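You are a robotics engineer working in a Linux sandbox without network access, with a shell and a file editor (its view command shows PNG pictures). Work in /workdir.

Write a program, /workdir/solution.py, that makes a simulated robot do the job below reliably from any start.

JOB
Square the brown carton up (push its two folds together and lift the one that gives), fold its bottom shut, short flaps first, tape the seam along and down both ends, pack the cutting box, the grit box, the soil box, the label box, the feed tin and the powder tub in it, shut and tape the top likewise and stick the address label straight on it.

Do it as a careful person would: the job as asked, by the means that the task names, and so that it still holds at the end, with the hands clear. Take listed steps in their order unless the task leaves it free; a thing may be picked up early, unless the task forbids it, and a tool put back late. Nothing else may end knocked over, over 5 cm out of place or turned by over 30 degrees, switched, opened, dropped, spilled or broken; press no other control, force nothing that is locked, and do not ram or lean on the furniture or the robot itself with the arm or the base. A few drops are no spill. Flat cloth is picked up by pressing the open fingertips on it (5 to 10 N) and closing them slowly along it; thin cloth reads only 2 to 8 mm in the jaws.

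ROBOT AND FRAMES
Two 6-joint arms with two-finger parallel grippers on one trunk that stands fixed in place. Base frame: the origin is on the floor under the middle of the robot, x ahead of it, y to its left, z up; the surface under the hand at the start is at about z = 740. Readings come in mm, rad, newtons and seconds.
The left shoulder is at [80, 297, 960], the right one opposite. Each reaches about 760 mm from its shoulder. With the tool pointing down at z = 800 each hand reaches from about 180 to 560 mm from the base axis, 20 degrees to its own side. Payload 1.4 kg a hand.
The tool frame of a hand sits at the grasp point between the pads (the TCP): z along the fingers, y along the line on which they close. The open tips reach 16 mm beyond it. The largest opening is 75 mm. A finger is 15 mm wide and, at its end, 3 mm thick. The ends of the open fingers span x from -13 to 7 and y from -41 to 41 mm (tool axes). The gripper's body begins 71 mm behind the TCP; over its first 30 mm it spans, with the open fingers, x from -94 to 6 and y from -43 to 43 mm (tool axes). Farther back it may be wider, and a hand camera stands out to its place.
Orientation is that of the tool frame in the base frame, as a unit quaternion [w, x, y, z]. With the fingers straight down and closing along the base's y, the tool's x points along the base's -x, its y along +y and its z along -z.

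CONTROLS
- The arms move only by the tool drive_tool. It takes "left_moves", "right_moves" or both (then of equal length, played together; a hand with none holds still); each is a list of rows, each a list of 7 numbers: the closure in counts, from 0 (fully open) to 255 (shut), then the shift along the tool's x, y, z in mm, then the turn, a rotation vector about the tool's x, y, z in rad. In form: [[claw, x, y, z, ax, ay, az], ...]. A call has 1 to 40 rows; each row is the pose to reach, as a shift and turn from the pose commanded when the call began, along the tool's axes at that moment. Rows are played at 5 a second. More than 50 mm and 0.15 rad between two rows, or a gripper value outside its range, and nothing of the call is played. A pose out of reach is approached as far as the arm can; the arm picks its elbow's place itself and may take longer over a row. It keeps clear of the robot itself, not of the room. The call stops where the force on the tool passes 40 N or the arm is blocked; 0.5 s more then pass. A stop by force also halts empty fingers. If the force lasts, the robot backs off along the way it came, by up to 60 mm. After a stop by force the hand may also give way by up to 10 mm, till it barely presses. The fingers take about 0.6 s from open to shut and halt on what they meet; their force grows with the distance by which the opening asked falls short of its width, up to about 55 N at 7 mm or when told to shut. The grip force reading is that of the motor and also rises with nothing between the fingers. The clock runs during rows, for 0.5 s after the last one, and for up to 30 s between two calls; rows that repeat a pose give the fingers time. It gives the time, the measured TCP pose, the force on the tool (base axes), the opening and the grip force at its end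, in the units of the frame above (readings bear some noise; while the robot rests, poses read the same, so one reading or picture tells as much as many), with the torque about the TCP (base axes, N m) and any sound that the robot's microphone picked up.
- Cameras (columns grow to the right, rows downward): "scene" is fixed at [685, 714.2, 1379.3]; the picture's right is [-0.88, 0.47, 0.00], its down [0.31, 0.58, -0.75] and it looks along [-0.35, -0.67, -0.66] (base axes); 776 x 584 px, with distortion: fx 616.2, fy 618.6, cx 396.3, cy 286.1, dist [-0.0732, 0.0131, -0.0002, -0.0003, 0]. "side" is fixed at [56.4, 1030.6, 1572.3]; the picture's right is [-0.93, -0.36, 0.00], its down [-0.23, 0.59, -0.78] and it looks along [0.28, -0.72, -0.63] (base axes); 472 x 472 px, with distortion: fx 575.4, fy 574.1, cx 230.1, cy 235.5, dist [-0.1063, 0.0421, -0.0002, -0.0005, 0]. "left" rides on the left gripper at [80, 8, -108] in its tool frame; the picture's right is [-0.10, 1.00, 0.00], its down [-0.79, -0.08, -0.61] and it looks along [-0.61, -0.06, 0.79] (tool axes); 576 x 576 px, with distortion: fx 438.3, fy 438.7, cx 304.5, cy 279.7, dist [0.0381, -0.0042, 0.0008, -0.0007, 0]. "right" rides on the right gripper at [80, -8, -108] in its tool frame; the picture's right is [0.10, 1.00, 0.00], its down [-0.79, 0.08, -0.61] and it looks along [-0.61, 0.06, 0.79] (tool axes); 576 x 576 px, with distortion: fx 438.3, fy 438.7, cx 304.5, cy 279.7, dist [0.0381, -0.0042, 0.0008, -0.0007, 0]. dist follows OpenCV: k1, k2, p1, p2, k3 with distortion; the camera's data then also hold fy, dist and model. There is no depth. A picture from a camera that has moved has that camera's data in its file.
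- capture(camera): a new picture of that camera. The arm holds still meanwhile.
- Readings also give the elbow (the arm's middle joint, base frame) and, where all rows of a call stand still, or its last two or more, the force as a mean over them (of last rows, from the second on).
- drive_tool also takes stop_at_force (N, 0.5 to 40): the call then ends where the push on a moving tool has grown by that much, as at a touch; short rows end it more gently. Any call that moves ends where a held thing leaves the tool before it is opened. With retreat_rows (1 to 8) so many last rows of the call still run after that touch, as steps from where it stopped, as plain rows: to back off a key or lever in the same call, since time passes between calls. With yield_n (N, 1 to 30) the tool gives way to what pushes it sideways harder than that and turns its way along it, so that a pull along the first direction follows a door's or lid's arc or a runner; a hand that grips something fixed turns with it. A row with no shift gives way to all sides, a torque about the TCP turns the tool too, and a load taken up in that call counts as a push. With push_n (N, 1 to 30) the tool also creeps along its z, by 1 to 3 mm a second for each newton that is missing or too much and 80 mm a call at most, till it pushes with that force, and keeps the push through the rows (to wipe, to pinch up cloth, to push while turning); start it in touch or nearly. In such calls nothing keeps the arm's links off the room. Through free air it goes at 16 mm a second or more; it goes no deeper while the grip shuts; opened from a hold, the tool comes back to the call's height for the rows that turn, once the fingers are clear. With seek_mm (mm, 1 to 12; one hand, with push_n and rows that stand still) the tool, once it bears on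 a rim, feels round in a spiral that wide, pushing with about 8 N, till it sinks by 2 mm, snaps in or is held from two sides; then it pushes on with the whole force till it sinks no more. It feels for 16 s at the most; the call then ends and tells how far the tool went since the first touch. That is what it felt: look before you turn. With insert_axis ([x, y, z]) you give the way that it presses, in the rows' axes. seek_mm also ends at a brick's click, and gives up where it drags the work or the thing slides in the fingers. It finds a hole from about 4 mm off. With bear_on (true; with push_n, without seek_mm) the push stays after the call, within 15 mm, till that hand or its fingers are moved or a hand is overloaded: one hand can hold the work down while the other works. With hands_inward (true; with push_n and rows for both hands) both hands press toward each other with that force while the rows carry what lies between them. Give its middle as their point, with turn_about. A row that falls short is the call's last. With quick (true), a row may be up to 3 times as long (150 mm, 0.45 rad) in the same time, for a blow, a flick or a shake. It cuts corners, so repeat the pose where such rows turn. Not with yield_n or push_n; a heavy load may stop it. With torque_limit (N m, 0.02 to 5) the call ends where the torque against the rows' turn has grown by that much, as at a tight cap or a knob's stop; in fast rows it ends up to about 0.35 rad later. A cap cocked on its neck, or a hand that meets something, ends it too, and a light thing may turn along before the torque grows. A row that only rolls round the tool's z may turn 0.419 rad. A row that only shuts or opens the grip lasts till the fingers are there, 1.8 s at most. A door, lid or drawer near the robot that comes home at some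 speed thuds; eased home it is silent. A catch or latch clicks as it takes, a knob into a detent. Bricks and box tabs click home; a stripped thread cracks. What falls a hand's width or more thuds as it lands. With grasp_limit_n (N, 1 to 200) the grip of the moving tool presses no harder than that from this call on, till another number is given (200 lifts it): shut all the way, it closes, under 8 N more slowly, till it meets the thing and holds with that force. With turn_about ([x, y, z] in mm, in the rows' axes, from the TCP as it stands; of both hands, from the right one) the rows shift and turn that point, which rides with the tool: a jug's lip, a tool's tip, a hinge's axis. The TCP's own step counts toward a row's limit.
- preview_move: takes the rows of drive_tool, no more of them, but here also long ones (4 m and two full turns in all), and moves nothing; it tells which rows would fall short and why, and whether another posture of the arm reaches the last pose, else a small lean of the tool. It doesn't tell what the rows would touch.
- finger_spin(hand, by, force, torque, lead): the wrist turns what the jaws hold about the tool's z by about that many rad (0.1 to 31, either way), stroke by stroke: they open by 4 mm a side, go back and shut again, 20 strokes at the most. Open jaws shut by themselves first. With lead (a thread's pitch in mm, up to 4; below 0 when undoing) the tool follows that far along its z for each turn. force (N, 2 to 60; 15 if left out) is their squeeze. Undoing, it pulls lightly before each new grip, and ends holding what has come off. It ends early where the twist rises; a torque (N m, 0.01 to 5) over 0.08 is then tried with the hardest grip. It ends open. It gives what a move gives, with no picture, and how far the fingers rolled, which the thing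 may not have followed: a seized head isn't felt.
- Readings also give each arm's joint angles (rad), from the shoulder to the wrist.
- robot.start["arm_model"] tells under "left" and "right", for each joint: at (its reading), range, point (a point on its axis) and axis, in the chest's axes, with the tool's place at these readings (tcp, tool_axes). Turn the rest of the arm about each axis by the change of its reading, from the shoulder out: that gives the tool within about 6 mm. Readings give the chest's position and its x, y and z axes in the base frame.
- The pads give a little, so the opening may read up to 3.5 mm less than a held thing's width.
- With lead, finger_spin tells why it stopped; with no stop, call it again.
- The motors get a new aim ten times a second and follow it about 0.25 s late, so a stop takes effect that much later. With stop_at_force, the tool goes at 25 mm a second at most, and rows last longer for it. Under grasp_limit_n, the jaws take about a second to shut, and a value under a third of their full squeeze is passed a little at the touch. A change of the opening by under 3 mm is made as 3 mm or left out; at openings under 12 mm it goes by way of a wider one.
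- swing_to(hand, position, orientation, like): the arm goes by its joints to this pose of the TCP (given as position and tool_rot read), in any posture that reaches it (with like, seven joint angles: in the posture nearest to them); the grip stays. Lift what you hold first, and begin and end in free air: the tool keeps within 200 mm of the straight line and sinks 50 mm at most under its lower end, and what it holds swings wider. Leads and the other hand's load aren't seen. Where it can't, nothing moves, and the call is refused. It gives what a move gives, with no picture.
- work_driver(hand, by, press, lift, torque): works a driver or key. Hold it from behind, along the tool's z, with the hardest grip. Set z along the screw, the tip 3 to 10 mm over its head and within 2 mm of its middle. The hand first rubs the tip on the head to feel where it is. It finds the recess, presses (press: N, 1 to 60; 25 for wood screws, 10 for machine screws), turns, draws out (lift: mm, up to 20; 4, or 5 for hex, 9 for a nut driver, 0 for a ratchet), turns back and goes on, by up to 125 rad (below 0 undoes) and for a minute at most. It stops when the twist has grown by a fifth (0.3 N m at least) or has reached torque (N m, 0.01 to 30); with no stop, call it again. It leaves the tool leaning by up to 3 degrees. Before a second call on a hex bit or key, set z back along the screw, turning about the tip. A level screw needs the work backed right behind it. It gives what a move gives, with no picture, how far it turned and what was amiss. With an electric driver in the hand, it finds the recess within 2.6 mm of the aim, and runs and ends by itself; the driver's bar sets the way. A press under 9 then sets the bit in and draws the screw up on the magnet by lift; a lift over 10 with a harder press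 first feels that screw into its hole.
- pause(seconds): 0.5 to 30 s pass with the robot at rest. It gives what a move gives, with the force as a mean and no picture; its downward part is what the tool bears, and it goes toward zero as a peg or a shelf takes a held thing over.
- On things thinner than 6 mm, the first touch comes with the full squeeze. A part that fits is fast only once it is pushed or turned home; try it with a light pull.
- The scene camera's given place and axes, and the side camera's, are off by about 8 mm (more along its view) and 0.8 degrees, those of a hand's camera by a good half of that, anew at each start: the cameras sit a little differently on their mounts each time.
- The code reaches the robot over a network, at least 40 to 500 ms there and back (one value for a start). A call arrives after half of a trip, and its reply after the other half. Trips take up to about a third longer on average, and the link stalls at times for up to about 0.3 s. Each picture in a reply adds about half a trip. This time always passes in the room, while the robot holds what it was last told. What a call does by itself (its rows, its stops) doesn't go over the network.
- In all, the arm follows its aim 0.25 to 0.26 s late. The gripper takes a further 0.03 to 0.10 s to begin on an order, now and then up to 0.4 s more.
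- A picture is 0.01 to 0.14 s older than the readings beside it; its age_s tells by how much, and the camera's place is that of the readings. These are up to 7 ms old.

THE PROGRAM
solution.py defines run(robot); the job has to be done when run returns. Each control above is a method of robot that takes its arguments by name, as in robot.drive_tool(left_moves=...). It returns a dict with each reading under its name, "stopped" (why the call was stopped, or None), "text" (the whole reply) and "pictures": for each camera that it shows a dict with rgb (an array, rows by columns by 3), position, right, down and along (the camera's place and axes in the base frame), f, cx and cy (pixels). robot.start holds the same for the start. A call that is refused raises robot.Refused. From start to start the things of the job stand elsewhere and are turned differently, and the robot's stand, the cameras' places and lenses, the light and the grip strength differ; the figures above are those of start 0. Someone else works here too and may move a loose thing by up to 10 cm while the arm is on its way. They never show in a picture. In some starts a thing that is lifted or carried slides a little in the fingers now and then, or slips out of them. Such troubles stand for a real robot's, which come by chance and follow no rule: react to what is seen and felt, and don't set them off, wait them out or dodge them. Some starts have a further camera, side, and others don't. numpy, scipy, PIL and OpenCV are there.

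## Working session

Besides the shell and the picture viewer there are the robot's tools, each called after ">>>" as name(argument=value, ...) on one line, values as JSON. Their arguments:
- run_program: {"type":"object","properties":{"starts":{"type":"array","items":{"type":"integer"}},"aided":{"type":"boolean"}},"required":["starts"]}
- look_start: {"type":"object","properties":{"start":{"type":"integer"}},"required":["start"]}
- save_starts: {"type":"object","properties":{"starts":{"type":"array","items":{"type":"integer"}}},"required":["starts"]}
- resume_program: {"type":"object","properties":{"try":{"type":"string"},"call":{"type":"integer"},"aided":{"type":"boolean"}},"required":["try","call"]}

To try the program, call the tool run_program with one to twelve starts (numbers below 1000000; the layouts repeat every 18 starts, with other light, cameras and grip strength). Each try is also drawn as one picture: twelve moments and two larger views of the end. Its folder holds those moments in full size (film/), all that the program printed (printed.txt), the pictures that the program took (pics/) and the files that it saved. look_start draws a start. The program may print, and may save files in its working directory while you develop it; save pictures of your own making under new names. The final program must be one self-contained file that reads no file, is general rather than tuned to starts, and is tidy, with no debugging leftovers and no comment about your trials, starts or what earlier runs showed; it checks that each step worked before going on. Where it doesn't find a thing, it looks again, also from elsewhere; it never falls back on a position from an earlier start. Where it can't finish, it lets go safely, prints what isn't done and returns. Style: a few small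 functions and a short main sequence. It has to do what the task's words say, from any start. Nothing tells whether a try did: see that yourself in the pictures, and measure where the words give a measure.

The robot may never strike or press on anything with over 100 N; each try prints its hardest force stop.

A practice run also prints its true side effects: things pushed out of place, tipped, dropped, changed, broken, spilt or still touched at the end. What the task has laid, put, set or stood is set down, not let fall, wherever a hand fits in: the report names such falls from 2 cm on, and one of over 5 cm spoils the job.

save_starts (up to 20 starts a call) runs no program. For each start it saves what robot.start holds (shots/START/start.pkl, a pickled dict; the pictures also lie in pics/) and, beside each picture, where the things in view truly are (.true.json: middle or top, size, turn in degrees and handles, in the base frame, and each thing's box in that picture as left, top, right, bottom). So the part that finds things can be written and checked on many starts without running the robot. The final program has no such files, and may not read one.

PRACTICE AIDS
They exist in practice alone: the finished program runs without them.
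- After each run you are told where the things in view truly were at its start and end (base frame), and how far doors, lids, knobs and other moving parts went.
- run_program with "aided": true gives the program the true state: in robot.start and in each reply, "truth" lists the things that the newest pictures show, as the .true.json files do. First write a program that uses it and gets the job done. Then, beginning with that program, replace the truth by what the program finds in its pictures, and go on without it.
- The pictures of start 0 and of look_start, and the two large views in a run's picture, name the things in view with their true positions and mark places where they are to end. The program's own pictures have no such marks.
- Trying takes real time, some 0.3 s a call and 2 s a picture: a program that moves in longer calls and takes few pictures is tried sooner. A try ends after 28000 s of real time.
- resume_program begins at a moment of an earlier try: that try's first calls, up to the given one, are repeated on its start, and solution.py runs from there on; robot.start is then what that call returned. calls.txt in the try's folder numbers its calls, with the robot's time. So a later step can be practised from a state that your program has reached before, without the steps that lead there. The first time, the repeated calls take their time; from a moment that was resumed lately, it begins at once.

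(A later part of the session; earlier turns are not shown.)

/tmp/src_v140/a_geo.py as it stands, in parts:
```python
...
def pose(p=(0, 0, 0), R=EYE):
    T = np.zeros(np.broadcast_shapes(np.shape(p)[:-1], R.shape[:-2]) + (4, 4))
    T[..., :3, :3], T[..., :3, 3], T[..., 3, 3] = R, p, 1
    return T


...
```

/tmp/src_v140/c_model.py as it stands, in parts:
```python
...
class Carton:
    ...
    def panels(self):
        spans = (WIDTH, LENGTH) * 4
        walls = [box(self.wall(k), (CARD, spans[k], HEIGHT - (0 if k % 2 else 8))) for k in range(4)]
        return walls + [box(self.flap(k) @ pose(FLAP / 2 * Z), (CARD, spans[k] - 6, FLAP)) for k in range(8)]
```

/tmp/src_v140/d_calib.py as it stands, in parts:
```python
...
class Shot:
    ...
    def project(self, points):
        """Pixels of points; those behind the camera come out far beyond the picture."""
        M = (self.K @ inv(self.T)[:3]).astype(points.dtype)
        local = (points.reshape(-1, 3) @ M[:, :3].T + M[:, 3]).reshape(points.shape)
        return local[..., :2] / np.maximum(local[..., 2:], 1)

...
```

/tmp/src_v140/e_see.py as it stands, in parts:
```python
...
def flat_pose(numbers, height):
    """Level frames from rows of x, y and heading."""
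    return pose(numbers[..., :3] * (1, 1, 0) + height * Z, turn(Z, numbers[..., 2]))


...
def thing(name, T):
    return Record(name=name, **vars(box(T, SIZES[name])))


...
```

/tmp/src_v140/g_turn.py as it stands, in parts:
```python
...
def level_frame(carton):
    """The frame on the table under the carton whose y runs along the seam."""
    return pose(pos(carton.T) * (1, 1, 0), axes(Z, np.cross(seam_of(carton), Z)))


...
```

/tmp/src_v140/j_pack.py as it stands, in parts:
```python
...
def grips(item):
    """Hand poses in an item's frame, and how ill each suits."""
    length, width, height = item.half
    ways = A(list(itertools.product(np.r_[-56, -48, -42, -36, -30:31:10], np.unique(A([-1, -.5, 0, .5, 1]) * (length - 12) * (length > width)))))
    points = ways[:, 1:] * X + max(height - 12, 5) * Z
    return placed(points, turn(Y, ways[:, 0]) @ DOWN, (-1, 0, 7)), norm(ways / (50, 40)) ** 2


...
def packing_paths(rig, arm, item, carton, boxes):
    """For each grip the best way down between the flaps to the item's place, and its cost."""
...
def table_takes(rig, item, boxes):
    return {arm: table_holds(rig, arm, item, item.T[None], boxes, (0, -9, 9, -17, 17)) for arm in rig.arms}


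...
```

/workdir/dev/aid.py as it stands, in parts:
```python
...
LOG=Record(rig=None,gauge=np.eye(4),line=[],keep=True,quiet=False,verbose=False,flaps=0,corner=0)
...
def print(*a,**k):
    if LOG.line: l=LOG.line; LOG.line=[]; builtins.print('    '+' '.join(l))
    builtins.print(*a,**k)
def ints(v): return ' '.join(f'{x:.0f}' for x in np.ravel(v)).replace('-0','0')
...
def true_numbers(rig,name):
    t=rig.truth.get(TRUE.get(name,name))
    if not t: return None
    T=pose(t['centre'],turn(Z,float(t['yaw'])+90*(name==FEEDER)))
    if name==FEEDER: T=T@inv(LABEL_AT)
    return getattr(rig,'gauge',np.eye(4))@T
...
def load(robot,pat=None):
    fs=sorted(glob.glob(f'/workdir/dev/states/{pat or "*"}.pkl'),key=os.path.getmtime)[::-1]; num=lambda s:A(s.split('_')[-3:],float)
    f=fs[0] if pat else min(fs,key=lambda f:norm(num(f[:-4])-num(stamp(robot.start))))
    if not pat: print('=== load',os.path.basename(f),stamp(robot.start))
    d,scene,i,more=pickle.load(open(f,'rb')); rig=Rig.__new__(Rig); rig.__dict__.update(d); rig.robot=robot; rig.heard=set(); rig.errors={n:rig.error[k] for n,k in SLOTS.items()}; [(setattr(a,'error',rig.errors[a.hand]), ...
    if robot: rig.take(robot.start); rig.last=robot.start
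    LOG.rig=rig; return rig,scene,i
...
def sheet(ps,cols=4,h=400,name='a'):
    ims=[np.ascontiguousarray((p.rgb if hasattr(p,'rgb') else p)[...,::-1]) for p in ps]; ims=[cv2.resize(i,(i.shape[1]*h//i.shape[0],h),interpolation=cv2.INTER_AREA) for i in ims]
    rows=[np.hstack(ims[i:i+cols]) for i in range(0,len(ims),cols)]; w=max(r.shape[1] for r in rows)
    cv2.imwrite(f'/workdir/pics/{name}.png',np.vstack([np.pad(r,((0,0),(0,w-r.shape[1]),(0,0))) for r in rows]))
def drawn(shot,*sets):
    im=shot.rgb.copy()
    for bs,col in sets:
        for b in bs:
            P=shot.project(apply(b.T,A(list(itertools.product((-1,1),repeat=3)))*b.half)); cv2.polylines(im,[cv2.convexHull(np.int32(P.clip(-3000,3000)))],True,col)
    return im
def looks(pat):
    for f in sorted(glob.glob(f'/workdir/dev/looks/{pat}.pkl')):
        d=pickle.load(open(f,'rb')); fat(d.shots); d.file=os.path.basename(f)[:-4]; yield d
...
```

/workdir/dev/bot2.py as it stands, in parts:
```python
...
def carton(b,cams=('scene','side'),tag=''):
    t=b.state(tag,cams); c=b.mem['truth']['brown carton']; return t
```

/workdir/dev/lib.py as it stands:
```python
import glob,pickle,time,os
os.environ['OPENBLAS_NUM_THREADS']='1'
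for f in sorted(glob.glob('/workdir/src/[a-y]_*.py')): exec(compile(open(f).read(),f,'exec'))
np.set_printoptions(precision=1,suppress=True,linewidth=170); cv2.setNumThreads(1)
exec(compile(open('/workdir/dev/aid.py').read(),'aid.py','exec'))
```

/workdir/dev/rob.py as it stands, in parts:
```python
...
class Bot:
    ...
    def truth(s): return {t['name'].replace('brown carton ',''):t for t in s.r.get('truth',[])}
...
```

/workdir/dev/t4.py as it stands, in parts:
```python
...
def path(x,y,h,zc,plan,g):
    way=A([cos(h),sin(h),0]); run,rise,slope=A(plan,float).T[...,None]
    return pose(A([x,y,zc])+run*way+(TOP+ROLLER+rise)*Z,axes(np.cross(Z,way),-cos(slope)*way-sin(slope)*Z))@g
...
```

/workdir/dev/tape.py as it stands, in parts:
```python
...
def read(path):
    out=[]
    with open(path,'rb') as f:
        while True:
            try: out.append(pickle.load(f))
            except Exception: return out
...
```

```bash
cd /workdir; cat > dev/show.py <<'EOF'
import glob,re,sys
for f in sorted(glob.glob('/workdir/dev/log*.txt')):
    s=open(f).read()
    s=re.sub(r'\[tape( [5-9]{2}){8}\]','[T]',s); s=re.sub(r'\[gun [^\]]*\] ?',lambda m:m[0] if max(map(abs,map(int,m[0].strip('[] ').split()[1:5])))>6 else '',s)
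    s=re.sub(r' ?c\d+(\([^)]*\))?(?= |\n)(?! at)','',s); s=re.sub(r' ?\b\w+>?:\d(\([^)]*\))?(?= |\n)','',s); s=re.sub(r' ?\[[a-z ]+ \d+ e-?[0-5] -?[0-5] -?[0-5] q\d+/\d+\]','',s)
    s=re.sub(r'  c\d+ at[^\n]*seen -?[0-3] -?[0-3] -?[0-4] r[01] [^\n]*\n',lambda m:'' if max(map(abs,map(int,re.search(r'guess (\S+) (\S+)',m[0]).groups())))<25 else m[0],s)
    s=re.sub(r'\n(\d+) \w+ @',r' |\1@',s); s=re.sub(r'\n? {2,}',' ',s); s=re.sub(r'\n\s*\n','\n',s); print(s.strip())
EOF
python3 dev/show.py | cut -c1-1500
```

```text
c55 at 425 -244 h77 k2 | guess 5 129 0 r13 | seen 0 0 0 r0 k0 q91/26
=== 10-1868 cams ['scene', 'side'] y492 worst 1 near 265 |0@56 |1@107 tip:23 [ahead 2 3] [ahead 34 -2] [ahead 62 5] [ahead 88 1] [ahead 100 0] |2@152 |3@176 [astray right 27 -1 9 8] |4@198 [wall -1] roll:23(136 -57 48) [wall 1 9 rip] <252 snap> [T] |5@269 <289 left hand the arm would meet the robot's body> |6@308 label:10 soill:10 [soil bo 359 e52 -72 -62 q15/1] cuttl:26 gritr:11 [grip grit box 59/52] <419 right hand the arm can't take that pose from this posture> c427 at 445 -57 h129 k92 f[90 90 90 90 0 0 -2 1] | guess -25 9 2 r11 | seen 1 0 2 r0 k0 f[2 1 2 2] q59/4 powdl:89 [astray left -13 2 -15 3] [powder 432 e-31 12 0 q23/1] [astray left -5 1 -14 2] [astray left -18 2 -23 3] [grip powder tub 38/43] |7@463 |8@500 <511 right hand the arm would meet the other arm> [wall -2] roll:30(136 -57 48) [wall 0 9 rip] <565 snap> [T] |9@581 <582 left hand the arm would meet the robot's body> <585 left hand the arm would meet the robot's body> <588 left hand the arm would meet the robot's body> |10@626 [label 1 -2 1 11 q55] [label 0 -2 -1 q62]
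DONE  end @675 sim 1212 real 1041 cpu 83 mem 555
c55 at 519 -219 h90 k2 | guess -89 104 0 r0 | seen 0 0 0 r0 k0 q86/26
=== 13-6671 cams ['scene', 'side'] y-738 worst 3 near 343 |0@56 [tape gu 58 e6 2 1 q33/1] [grip label box 47/34] <111 right hand the arm would meet the other arm> <113 right hand the arm would meet the other arm> <115 right hand the arm would meet the other arm> [feel 58] <117 right hand the arm would meet the other arm> [feel 58] <119 right hand the arm would meet the other arm> [feel 58] <121 right hand the arm would meet the other arm> [feel 58] <123 right hand the arm would meet the other arm> [feel 58] [feel 44] <126 right hand the arm would meet the other arm> [feel 44] <128 right hand the arm would meet the other arm> [feel 44] <130 right hand the arm would meet the other arm> [feel 44] <133 right hand the arm would meet the other arm> <136 right hand the arm would meet the other arm> |1@137 <141 right hand the arm would meet the other arm> <146 right hand the arm would meet the other arm> <148 right hand the arm would meet the other arm> <150 right hand the arm would meet the other arm> <152 left hand the arm would meet the other arm> <155 right hand the arm would meet the other arm> c159 at 518 -220 h90 k2 | guess -80 48 -1 r4 | seen 2 0 -1 r0 k0 q74/4 <160 right hand the arm would meet the other arm> <162 right hand the arm would meet the other arm> <164 right hand the arm would meet the other arm> <166 left hand the arm would meet the other arm> <169 right hand the arm would meet the other arm> c173 at 518 -220 h90 k2 | guess -88 50 -1 r4 | seen 2 0 -1 r0 k0 q72/4 
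Trouble: the carton does not stay square <671 left hand the arm would meet the other arm> <673 right hand the arm would meet the other arm> <675 left hand the arm would meet the other arm> <678 right hand the arm would meet the other arm> <684 left hand the arm would meet the other arm> <687 right hand the arm would meet the other arm> <692 right hand the arm would meet the other arm> <694 right hand the arm would meet the other arm> <696 right hand the arm would meet the other arm> <699 left hand the arm would meet the other arm> <702 right hand the arm would meet the other arm> c706 at 518 -220 h90 k2 | guess -88 41 -1 r4 | seen 2 0 -1 r0 k0 q73/4 <707 right hand the arm would meet the other arm> <709 right hand the arm would meet the other arm> <711 right hand the arm would meet the other arm> <713 left hand the arm would meet the other arm> <716 right hand the arm would meet the other arm> c720 at 518 -220 h90 k2 | guess -88 50 -1 r4 | seen 2 0 -1 r0 k0 q73/4 <721 right hand the arm would meet the other arm> <723 right hand the arm would meet the other arm> <725 right hand the arm would meet the other arm> <727 left hand the arm would meet the other arm> <730 right hand the arm would meet the other arm> c734 at 518 -220 h90 k2 | guess -88 50 -1 r4 | seen 2 0 -1 r0 k0 q73/4 tip:24 <735 left hand the arm would meet the other arm> <737 right hand the arm would meet the other arm> <739 left hand the arm would meet the other arm> <739 right hand the arm would meet the other ar
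Trouble: the carton does not stay square <1211 left hand the arm would meet the other arm> <1213 right hand the arm would meet the other arm> <1215 left hand the arm would meet the other arm> <1219 right hand the arm would meet the other arm> <1224 left hand the arm would meet the other arm> <1228 right hand the arm would meet the other arm> <1234 right hand the arm would meet the other arm> <1236 right hand the arm would meet the other arm> <1238 right hand the arm would meet the other arm> <1240 left hand the arm would meet the other arm> <1243 right hand the arm would meet the other arm> c1247 at 518 -220 h90 k2 | guess -89 50 -1 r5 | seen 2 0 -1 r1 k0 q72/4 <1248 right hand the arm would meet the other arm> <1250 right hand the arm would meet the other arm> <1252 right hand the arm would meet the other arm> <1254 left hand the arm would meet the other arm> <1257 right hand the arm would meet the other arm> c1261 at 518 -220 h90 k2 | guess -88 50 -1 r5 | seen 2 0 -1 r0 k0 q73/4 <1262 right hand the arm would meet the other arm> <1264 right hand the arm would meet the other arm> <1266 right hand the arm would meet the other arm> <1268 left hand the arm would meet the other arm> <1271 right hand the arm would meet the other arm> c1275 at 518 -220 h90 k2 | guess -88 50 -1 r4 | seen 2 0 -1 r0 k0 q73/4 tip:24 <1276 left hand the arm would meet the other arm> <1278 right hand the arm would meet the other arm> <1280 left hand the arm would meet the other arm> <1280 right hand the
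Trouble: the carton does not stay square <1744 left hand the arm would meet the other arm> <1746 right hand the arm would meet the other arm> <1748 left hand the arm would meet the other arm> <1751 right hand the arm would meet the other arm> <1756 left hand the arm would meet the other arm> <1759 right hand the arm would meet the other arm> <1764 right hand the arm would meet the other arm> <1766 right hand the arm would meet the other arm> <1768 right hand the arm would meet the other arm> <1770 left hand the arm would meet the other arm> <1773 right hand the arm would meet the other arm> c1777 at 518 -220 h90 k2 | guess -78 50 -1 r4 | seen 2 0 -1 r0 k0 q70/4 <1778 right hand the arm would meet the other arm> <1780 right hand the arm would meet the other arm> <1782 right hand the arm would meet the other arm> <1784 left hand the arm would meet the other arm> <1787 right hand the arm would meet the other arm> c1791 at 518 -220 h90 k2 | guess -78 50 -1 r4 | seen 2 -1 -1 r0 k0 q70/4 <1792 right hand the arm would meet the other arm> <1794 right hand the arm would meet the other arm> <1796 right hand the arm would meet the other arm> <1798 left hand the arm would meet the other arm> <1801 right hand the arm would meet the other arm> c1805 at 518 -220 h90 k2 | guess -78 49 -1 r4 | seen 2 0 -1 r0 k0 q70/4 tip:24 <1806 left hand the arm would meet the other arm> <1808 right hand the arm would meet the other arm> <1810 left hand the arm would meet the other arm> <1810 right hand th
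Trouble: the carton does not stay square
FAILED 2276 Failed('"square up" failed four times') end @2276 sim 2461 real 2002 cpu 296 mem 568
=== 12-2405 cams ['scene', 'side'] y-541 worst 2 near 254 |0@56 |1@74 [ahead 2 4] [ahead 34 2] [ahead 62 7] [ahead 88 1] [ahead 100 0] |2@111 |3@135 [astray right 46 1 -20 9] |4@157  [wall 3] [wall -3 7 rip] <209 snap> [T] |5@226 |6@264 [powder 267 e-9 -2 0 q30/1] cuttl:10 gritl:10 |7@417 |8@438 [wall 3] roll:24(136 -57 48) [wall -1 10 rip] <501 snap> [T] |9@517  |10@552 [label 5 3 1 10 q51] [label -1 -3 1 q49]
DONE  end @602 sim 1171 real 959 cpu 77 mem 567
=== 08-3779 cams ['scene', 'side'] y740 worst 4 near 325 |0@56 |1@72 [ahead 2 3] [ahead 34 -10] [ahead 62 -21] [ahead 88 -9] [ahead 100 23] c116 at 407 -69 h81 k2 | guess 12 -67 82 r3 | seen -1 -1 0 r0 k0 q83/4 [ahead 2 5] [ahead 34 5] [ahead 62 3] [ahead 88 0] [ahead 100 0] |2@156 |3@180 |4@202 [wall -1] [wall 1 11 rip] <258 stopped in row 2 (left hand): at 40 N>
Trouble: the tape gun is held up <261 snap> [T] |5@277 tip:11 c293 at 375 -66 h157 k92 f[91 90 94 90 0 0 0 1] | guess 47 6 0 r19 | seen 1 0 0 r0 k0 q74/4 <294 left hand the arm would meet the robot's body> c312 at 397 -89 h137 k92 f[90 90 93 90 1 0 1 1] | guess 25 29 -33 r90 | seen 1 -1 0 r0 k0 q81/4 |6@330 label:22 soill:22 <412 stopped in row 2 (left hand): at 40 N> cuttl:32 [feel 23] [feel 23] [feel 25] [feel 25] [feel 25] [feel 44] [feel 26] gritl:16 gritl:17 <479 the left forearm leant on something, up to 7 N> <480 the left forearm leant on something, up to 6 N> |7@489 |8@510 tip:13 [wall -1] roll:21(136 -57 48) [wall -1 12 rip] <572 snap> [T] |9@587 |10@621 [label 1 0 1 11 q50] [label -1 -1 -1 q67]
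DONE  end @671 sim 1359 real 1149 cpu 93 mem 563
c55 at 416 -75 h86 k2 | guess 14 -40 0 r4 | seen 0 0 0 r0 k0 q81/26
=== 09-2778 cams ['scene', 'side'] y-515 worst 3 near 296 |0@56 |1@74 [ahead 2 2] [ahead 34 3] [ahead 62 7] [ahead 88 3] [ahead 100 0] |2@120 c142 at 412 -68 h138 k90 f[1 0 12 1 0 0 0 0] | guess -11 17 0 r0 | seen 4 1 0 r0 k0 f[0 -2 1 1] q59/4 |3@143 |4@165  [wall -1] <212 right hand the arm would meet the other arm> [wall 1 12 rip] <221 snap> [T] |5@237  c256 at 410 -64 h139 k92 f[91 90 93 90 0 0 0 1] | guess 2 4 0 r1 | seen 5 2 0 r0 k0 q59/4 |6@275 label>:11 soill:10 cuttl:16 gritl:12 powdl:18 <415 stopped in row 3 (left hand): the held thing left the tool>
Trouble: something slipped out of the left hand powdl>:22 [feel 20] label>:24 label:18 [feel 24] [feel 24] [feel 24] [feel 24] [feel 24] [feel 24] [feel 24] [feel 22] |7@530 |8@552 [wall 2] [wall -3 12 rip] <617 snap> [T] |9@633  |10@669 [label f 673 e0 -26 1 q28/3] [label -1 30 -2 12 q38] [label -21 3 1 q30]
Trouble: the label sits 21 mm and 1 degrees off [label f 733 e223 -279 76 q15/3] [label f 737 e222 -276 75 q13/6] [label f 741 e223 -277 74 q12/9]
Trouble: the label feeder is not seen [label f 753 e222 -293 77 q13/3] [label f 757 e223 -277 75 q14/6] [label f 761 e222 -277 75 q12/9]
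Trouble: the label feeder is not seen [label f 773 e223 -280 77 q15/3] [label f 777 e223 -273 76 q13/6] [label f 781 e222 -299 76 q13/9]
Trouble: the label feeder is not seen
FAILED 781 Failed('"label carton" failed four times') end @781 sim 1475 real 1175 cpu 118 mem 564
c55 at 315 -121 h90 k2 | guess 115 6 0 r0 | seen 0 0 0 r0 k0 q86/26
=== 11-2441 cams ['scene', 'side'] y-667 worst 3 near 166 |0@56 |1@87 [ahead 2 0] [ahead 34 1] [ahead 62 6] [ahead 88 1] [ahead 100 0] |2@122 pinch:62 |3@145 |4@165 [wall 2] roll:41(136 -57 48) [wall -1 10 rip] <218 snap> [T] |5@235 |6@273  cuttl:14 gritl>:16 gritl>:17 [feel 20] gritl:11 powdr:17 [astray right 31 50 53 21] [powder 420 e-7 0 0 q29/1] <422 right hand the arm would meet the robot's body> [grip powder tub 55/43] powdl>:21 [powder 466 e3 8 0 q28/1] [feel 35] [feel 38] [feel 37] [feel 37] [feel 37] [feel 36] [feel 37] [feel 37] [feel 37] |7@496 |8@517  c540 at 377 0 h148 k92 f[90 90 90 90 61 -12 92 -6] | guess 33 -73 2 r4 | seen 1 -3 2 r1 k1 f[29 102 -2 16] q51/3
Trouble: a long flap is not down <559 stopped in row 17 (right hand): at 40 N> c567 at 404 5 h23 k90 f[90 90 90 90 62 -1 70 4] | guess -30 -10 2 r57 | seen -44 12 2 r89 k1 f[28 91 20 6] q30/3 c567 at 404 5 h23 k90 f[90 90 90 90 62 -1 70 4] | guess -30 -10 2 r57 | seen 0 -4 2 r1 k0 f[28 91 20 6] q52/3
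Trouble: a long flap is not down tip:49 tip:61 tip:93 [astray left -31 43 -24 4] <579 right hand the arm would meet the other arm> <581 right hand the arm would meet the other arm> <584 right hand the arm would meet the other arm> <587 right hand the arm would meet the other arm> <590 right hand the arm would meet the other arm> <593 right hand the arm would meet the other arm> <596 right hand the arm would meet the other arm> <599 right hand the arm would meet the other arm>
Trouble: a long flap is not down tip:49 tip:54 tip:64 <617 left hand the arm would meet the other arm> <619 right hand the arm would meet the other arm> <621 right hand the arm would meet the other arm> <624 right hand the arm would meet the other arm> <627 right hand the arm would meet the other arm> <630 right hand the arm would meet the other arm> <633 right hand the arm would meet the other arm> <636 left hand the arm would meet the other arm> <636 right hand the arm would meet the other arm> <639 right hand the arm would meet the other arm> <642 left hand the arm would meet the other arm>
Trouble: a long flap is not down
FAILED 648 Failed('"seal" failed four times') end @648 sim 1250 real 992 cpu 110 mem 565
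```

```bash
cd /workdir; sed -n '/^def work_spot/,/^def somersault/p;/^def level_frame/,/^def stand_up/p' src/g_turn.py; cat > dev/t16.py <<'EOF'
import sys; sys.path.insert(0,'/workdir/dev')
from lib import *
import lib
rig,scene,i=load(None,'12-2405_6_*'); LOG.rig=None
for a in rig.arms: a.error[:]=0
c0=scene.carton; L=level_frame(c0); k=int(sys.argv[1])
for x in (400,450):
  for y in (-70,-10)[k:k+1]:
    for h in (90,115,138,160,180):
        F=flat_pose(A([x,y,h-90.]),0); c=c0.but(T=F@inv(L)@c0.T,flaps=np.r_[[90]*4,[0]*4]); s=''
        for n in GOODS:
            it=thing(n,pose()); s+=' '+n[:4]+' '+'/'.join(f'{packing_paths(rig,a,it,c,[])[1].min():.0f}' for a in rig.arms)
        print(x,y,h,s)
EOF
python3 dev/t16.py 0 > /tmp/o0 & python3 dev/t16.py 1 > /tmp/o1; wait; cat /tmp/o0 /tmp/o1
```

```text
def work_spot(scene, room):
    """A level frame, y along the seam, where the carton stands free and the hands reach it well."""
    spots = A(list(itertools.product(range(372, 443, 10), range(-100, 1, 10), range(130, 147, 4))), float)
    frames = pose(spots * (1, 1, 0), turn(Z, spots[:, 2] - 90))
    cost = norm((spots - (412, -60, 138)) / (15, 25, 5)) ** 2 + crowding(frames, rim(A([90, 125])), room, 35) / 3
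    cost += crowding(frames, [(a, b, 0) for a in (-25, 25) for b in (-160, 150)], room, 22) / 3
    return frames[(cost + (np.maximum(0, 105 - scene.on_table(pos(frames))) / 8) ** 2).argmin()]


def somersault(carton, place, degrees):
def level_frame(carton):
    """The frame on the table under the carton whose y runs along the seam."""
    return pose(pos(carton.T) * (1, 1, 0), axes(Z, np.cross(seam_of(carton), Z)))


def end_paths(rig, frames, room):
    """Paths and directions for shut fingertips that bear with one outer edge on the end walls, on the y axis of each frame."""
    paths, ways = {}, {}
    for arm in rig.arms:
        ways[arm] = -arm.side * frames[:, :3, 1]
        places = pos(frames) - (LENGTH / 2 + CARD) * ways[arm]
        liking = [pointing(w, 40) + (np.maximum(0, .6 - np.abs(ORIENTATIONS[:, :, 1] @ w)) / .04) ** 2 for w in ways[arm]]
        stages = [(p, 10 * w, room + [box(T, (380, LENGTH + 2 * CARD, 380))], like) for p, w, T, like in zip(places, ways[arm], frames, liking)]
        paths[arm] = fingertip_path(rig, arm, stages, 8)
    return paths, ways


def carry(rig, carton, place, room, plan, squeeze, degrees=0):
    """Takes the carton between the fingertips of both hands to a place, turning it about its seam on the way.

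    The plan's rows are the part of the way, the fingertips' place across the seam and their height.
    """
    plan = A(plan, float)
    frames = between(level_frame(carton), place, plan[:, 0])
    paths, ways = end_paths(rig, frames @ pose(plan[:, 1:2] * X + (TABLE + plan[:, 2:]) * Z), room)
    forces = {arm: squeeze * way for arm, way in ways.items()}
    for arm, path in paths.items():
        arm.width, arm.point = 0, TIP
        rig.travel(arm, moved(path[0], -22 * ways[arm][0]), room + carton.panels())
    rig.move({arm: moved(path[0], -7 * ways[arm][0]) for arm, path in paths.items()}, speed=50)
    rig.settle(*rig.arms, within=1.5, tries=2)
    rig.move(at_stage(paths, [0, 0]), {arm: [0 * Z, f[0]] for arm, f in forces.items()}, speed=30, rest=2)
    lead = dict.fromkeys(paths, 0)
    for i, frame in list(enumerate(frames))[1:]:
        rig.move({arm: moved(path[i], lead[arm]) for arm, path in paths.items()}, at_stage(forces, i), speed=50)
        if sum(arm.ahead @ ways[arm][i] for arm in paths) > 25:
            break
        misses, seam = A([arm.ahead + lead[arm] for arm in paths]), frame[:3, 1]
        misses -= np.outer((misses - misses.mean(0)) @ seam, seam)
        lead = {arm: lead[arm] - .6 * miss for arm, miss in zip(paths, misses)}
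    rig.move({arm: [moved(arm.aim, -4 * ways[arm][-1]), moved(arm.aim, 25 * (Z - ways[arm][-1]))] for arm in paths}, dict.fromkeys(paths, 0 * Z), speed=60)
    T = place @ inv(frames[0]) @ carton.T
    return resting(carton.but(T=pose(pos(T), turn(place[:3, 1], degrees) @ ori(T))))


def stand_up(rig, carton, place, room):
400 -70 90  powd 3/28 labe 4/2 feed 4/10 soil 7/34 cutt 37/10 grit 9/8
400 -70 115  powd 3/3 labe 4/22 feed 3/4 soil 7/34 cutt 11/27 grit 11/7
400 -70 138  powd 3/4 labe 4/13 feed 2/4 soil 7/32 cutt 10/28 grit 12/7
400 -70 160  powd 2/2 labe 4/6 feed 8/4 soil 8/10 cutt 10/14 grit 13/9
400 -70 180  powd 3/3 labe 4/4 feed 7/4 soil 8/6 cutt 11/9 grit 40/9
450 -70 90  powd 3/14 labe 32/3 feed 4/5 soil 8/48 cutt 54/23 grit 12/8
450 -70 115  powd 3/3 labe 32/22 feed 3/4 soil 7/36 cutt 48/26 grit 16/7
450 -70 138  powd 3/3 labe 32/11 feed 2/4 soil 8/32 cutt 38/35 grit 40/7
450 -70 160  powd 3/2 labe 11/5 feed 6/4 soil 7/8 cutt 19/26 grit 45/9
450 -70 180  powd 2/3 labe 5/4 feed 10/3 soil 8/6 cutt 11/9 grit 54/9
400 -10 90  powd 3/28 labe 4/1 feed 4/28 soil 7/47 cutt 13/7 grit 9/8
400 -10 115  powd 3/3 labe 4/8 feed 3/4 soil 7/37 cutt 9/28 grit 11/7
400 -10 138  powd 3/4 labe 4/24 feed 2/4 soil 7/32 cutt 10/32 grit 11/7
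400 -10 160  powd 3/2 labe 4/7 feed 6/4 soil 7/24 cutt 10/32 grit 10/7
400 -10 180  powd 2/3 labe 5/4 feed 7/4 soil 8/6 cutt 10/9 grit 13/9
450 -10 90  powd 2/28 labe 5/1 feed 4/14 soil 8/51 cutt 38/7 grit 9/8
450 -10 115  powd 3/3 labe 4/8 feed 3/4 soil 7/38 cutt 12/28 grit 10/7
450 -10 138  powd 3/5 labe 4/13 feed 2/4 soil 7/33 cutt 10/35 grit 11/7
450 -10 160  powd 3/2 labe 4/6 feed 4/4 soil 7/11 cutt 10/38 grit 11/8
450 -10 180  powd 2/3 labe 5/4 feed 7/4 soil 8/6 cutt 11/11 grit 14/9
```

```bash
cd /workdir; cat dev/t15.py | head -30; cat > dev/t17.py <<'EOF'
import sys; sys.path.insert(0,'/workdir/dev')
from lib import *
for pat in sys.argv[1:]:
    rig,scene,i=load(None,pat+'_6_*'); LOG.rig=None; s=''
    for n in GOODS:
        it=scene.things[n]; s+=f' {n[:4]}({ints(pos(it.T)[:2])})'
        for boxes in ([scene.board]+scene.carton.panels(),[]):
            t=table_takes(rig,it,boxes); s+=' '+'/'.join(f'{(t[a][1][0]+grips(it)[1]).min():.0f}' for a in rig.arms)
    print(pat,'carton',ints(pos(scene.carton.T)[:2]),'spot',ints(pos(scene.spot)[:2]),'board',ints(pos(scene.board.T)),s)
EOF
python3 dev/t17.py 10-1868 09-2778 11-2441 08-3779
```

```text
from lib import *
import sys
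# dry planning on the stored surveys
base=pickle.load(open('/workdir/shots/0/start.pkl','rb'))
class Fake:
    start=base; Refused=KeyError
    def swing_to(s,**k): return {}
for d in dataset("*",int(sys.argv[1]),int(sys.argv[2])):
    rig=Rig(Fake()); rig.truth=d.truth; LOG.rig=rig; LOG.verbose=True; t0=time.time()
    scene=Scene(find_board(d.points)); scene.things={n:thing(n,true_numbers(rig,n)) for n in SIZES}
    t=d.truth['brown carton']; across=turn(Z,float(t['yaw']))@X; scene.carton=lying(A(t['centre'])*[1,1,0]+(TABLE+CARD)*Z-120*across,across,2.)
    points = np.vstack([apply(item.T, rim(item.half)) for item in scene.things.values()])
    scene.near, scene.left = min(points[:, 0].min(), scene.carton.T[0, 3] - 120), points[:, 1].max()
    fixed = scene.room(GUN, *GOODS); scene.spot=work_spot(scene,fixed); goal=elbow_room(scene,fixed); zone=working_zone(scene,goal); gun=scene.things[GUN]; home=gun.T
    LOG.line.append(f'{d.layout} near {scene.near:.0f} goal {ints(pos(goal.T)[:2])} spot {ints(pos(scene.spot)[:2])} home:{reach_costs(rig,rig.right,home@SHIFTING_GRIPS,scene.room(GUN),53).min():.0f}')
    gun.T=handy_place(rig,scene,zone); LOG.line.append(f'({ints(pos(gun.T)[:2])} {heading(gun.T[:3,0]):.0f})')
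    for _ in range(6):
        names = [name for name in GOODS if clearance(apply(scene.things[name].T, rim(scene.things[name].half)), zone, table=False).min() < -10]
        if not names: break
        item = easiest(rig, scene, names); p=plan_shift(rig, scene, item, table_takes(rig, item, scene.boxes(item.name)), zone, pos(item.T))
        LOG.line.append(f'{item.name[:4]}{p.arm.hand[0]}:{p.cost:.0f}({ints(pos(item.T)[:2])}>{ints(pos(p.place)[:2])})'); item.T=p.place
        if _>3: break
    LOG.line.append(f'then {ints(pos(elbow_room(scene,scene.room()).T)[:2])}')
    gun.T=home; scene.things={n:scene.things[n] for n in (GUN,FEEDER)}; labelling_spot(rig,scene); LOG.line.append(f't{time.time()-t0:.0f}'); flush()
10-1868 carton 423 -52 spot 412 -60 board 767 -47 859  powd(709 194) 61/196 1/196 labe(456 160) 0/7 0/6 feed(558 176) 0/6 0/1 soil(560 80) 0/8 0/1 cutt(318 192) 0/0 0/0 grit(340 120) 1/5 0/0
09-2778 carton 422 -53 spot 412 -60 board 823 114 859  powd(751 387) 8/1005 3/1005 labe(636 335) 0/979 0/979 feed(628 179) 0/83 0/83 soil(514 330) 0/85 0/85 cutt(411 274) 0/2 0/1 grit(374 398) 0/478 0/478
11-2441 carton 390 -52 spot 392 -50 board 659 1 859  powd(188 139) 7/3 5/3 labe(300 160) 2/1 0/0 feed(505 284) 0/76 0/76 soil(400 262) 0/1 0/1 cutt(236 219) 0/7 0/7 grit(229 355) 0/161 0/161
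08-3779 carton 428 -55 spot 422 -60 board 808 176 859  powd(605 306) 0/224 0/224 labe(513 258) 0/32 0/32 feed(351 413) 0/116 0/116 soil(475 407) 0/487 0/487 cutt(393 313) 0/67 0/67 grit(390 206) 0/6 0/1
```

```bash
cd /workdir; cat > dev/t18.py <<'EOF'
import sys; sys.path.insert(0,'/workdir/dev')
from lib import *
seen=set()
for f in sorted(glob.glob('/workdir/dev/states/*_0_5[0-9]_*.pkl'),key=os.path.getmtime)[::-1]:
    tag=os.path.basename(f).split('_')[0]
    if tag in seen or len(seen)>11: continue
    seen.add(tag); rig,scene,i=load(None,os.path.basename(f)[:-4]); t=rig.truth.get('leaflet'); b=scene.board
    if t: print(tag,'found y',ints([b.T[1,3]-b.half[1],b.T[1,3]+b.half[1]]),'true mid',ints(t['centre'][:2]),'size',t.get('size'),'feeder err',ints(pos(scene.things[FEEDER].T)[:2]-pos(true_numbers(rig,FEEDER))[:2]))
d=list(looks('09-2778_0673_thing'))[0]
ims=[]
for s in d.shots:
    c=s.project(pos(d.true)+37*Z).astype(int); im=drawn(s,([box(flat_pose(d.found,TABLE+37.5)@LABEL_AT,(114,76,0))],(255,0,0)))
    im=np.pad(im,((100,100),(100,100),(0,0))); c=np.clip(c,0,A(s.rgb.shape[1::-1])); ims.append(im[c[1]:c[1]+200,c[0]:c[0]+200])
sheet(ims,3,300)
EOF
python3 dev/t18.py
```

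```text
11-2441 found y -214 216 true mid 664 70 size [420.0, 193.0, 265.0] feeder err 0 1
08-3779 found y -100 452 true mid 818 222 size [420.0, 193.0, 265.0] feeder err -3 2
10-1868 found y -290 196 true mid 770 -63 size [420.0, 193.0, 265.0] feeder err -1 3
12-2405 found y -153 290 true mid 764 70 size [420.0, 193.0, 265.0] feeder err -1 2
01-5940 found y -148 282 true mid 714 120 size [420.0, 193.0, 265.0] feeder err -2 1
02-4418 found y -197 238 true mid 664 20 size [420.0, 193.0, 265.0] feeder err 1 1
06-665 found y -153 277 true mid 664 120 size [420.0, 193.0, 265.0] feeder err 0 0
00-6850 found y -96 368 true mid 712 126 size [420.0, 193.0, 265.0] feeder err 0 3
05-1048 found y -121 324 true mid 762 98 size [420.0, 193.0, 265.0] feeder err -7 5
03-515 found y -143 287 true mid 718 98 size [420.0, 193.0, 265.0] feeder err -2 1
```

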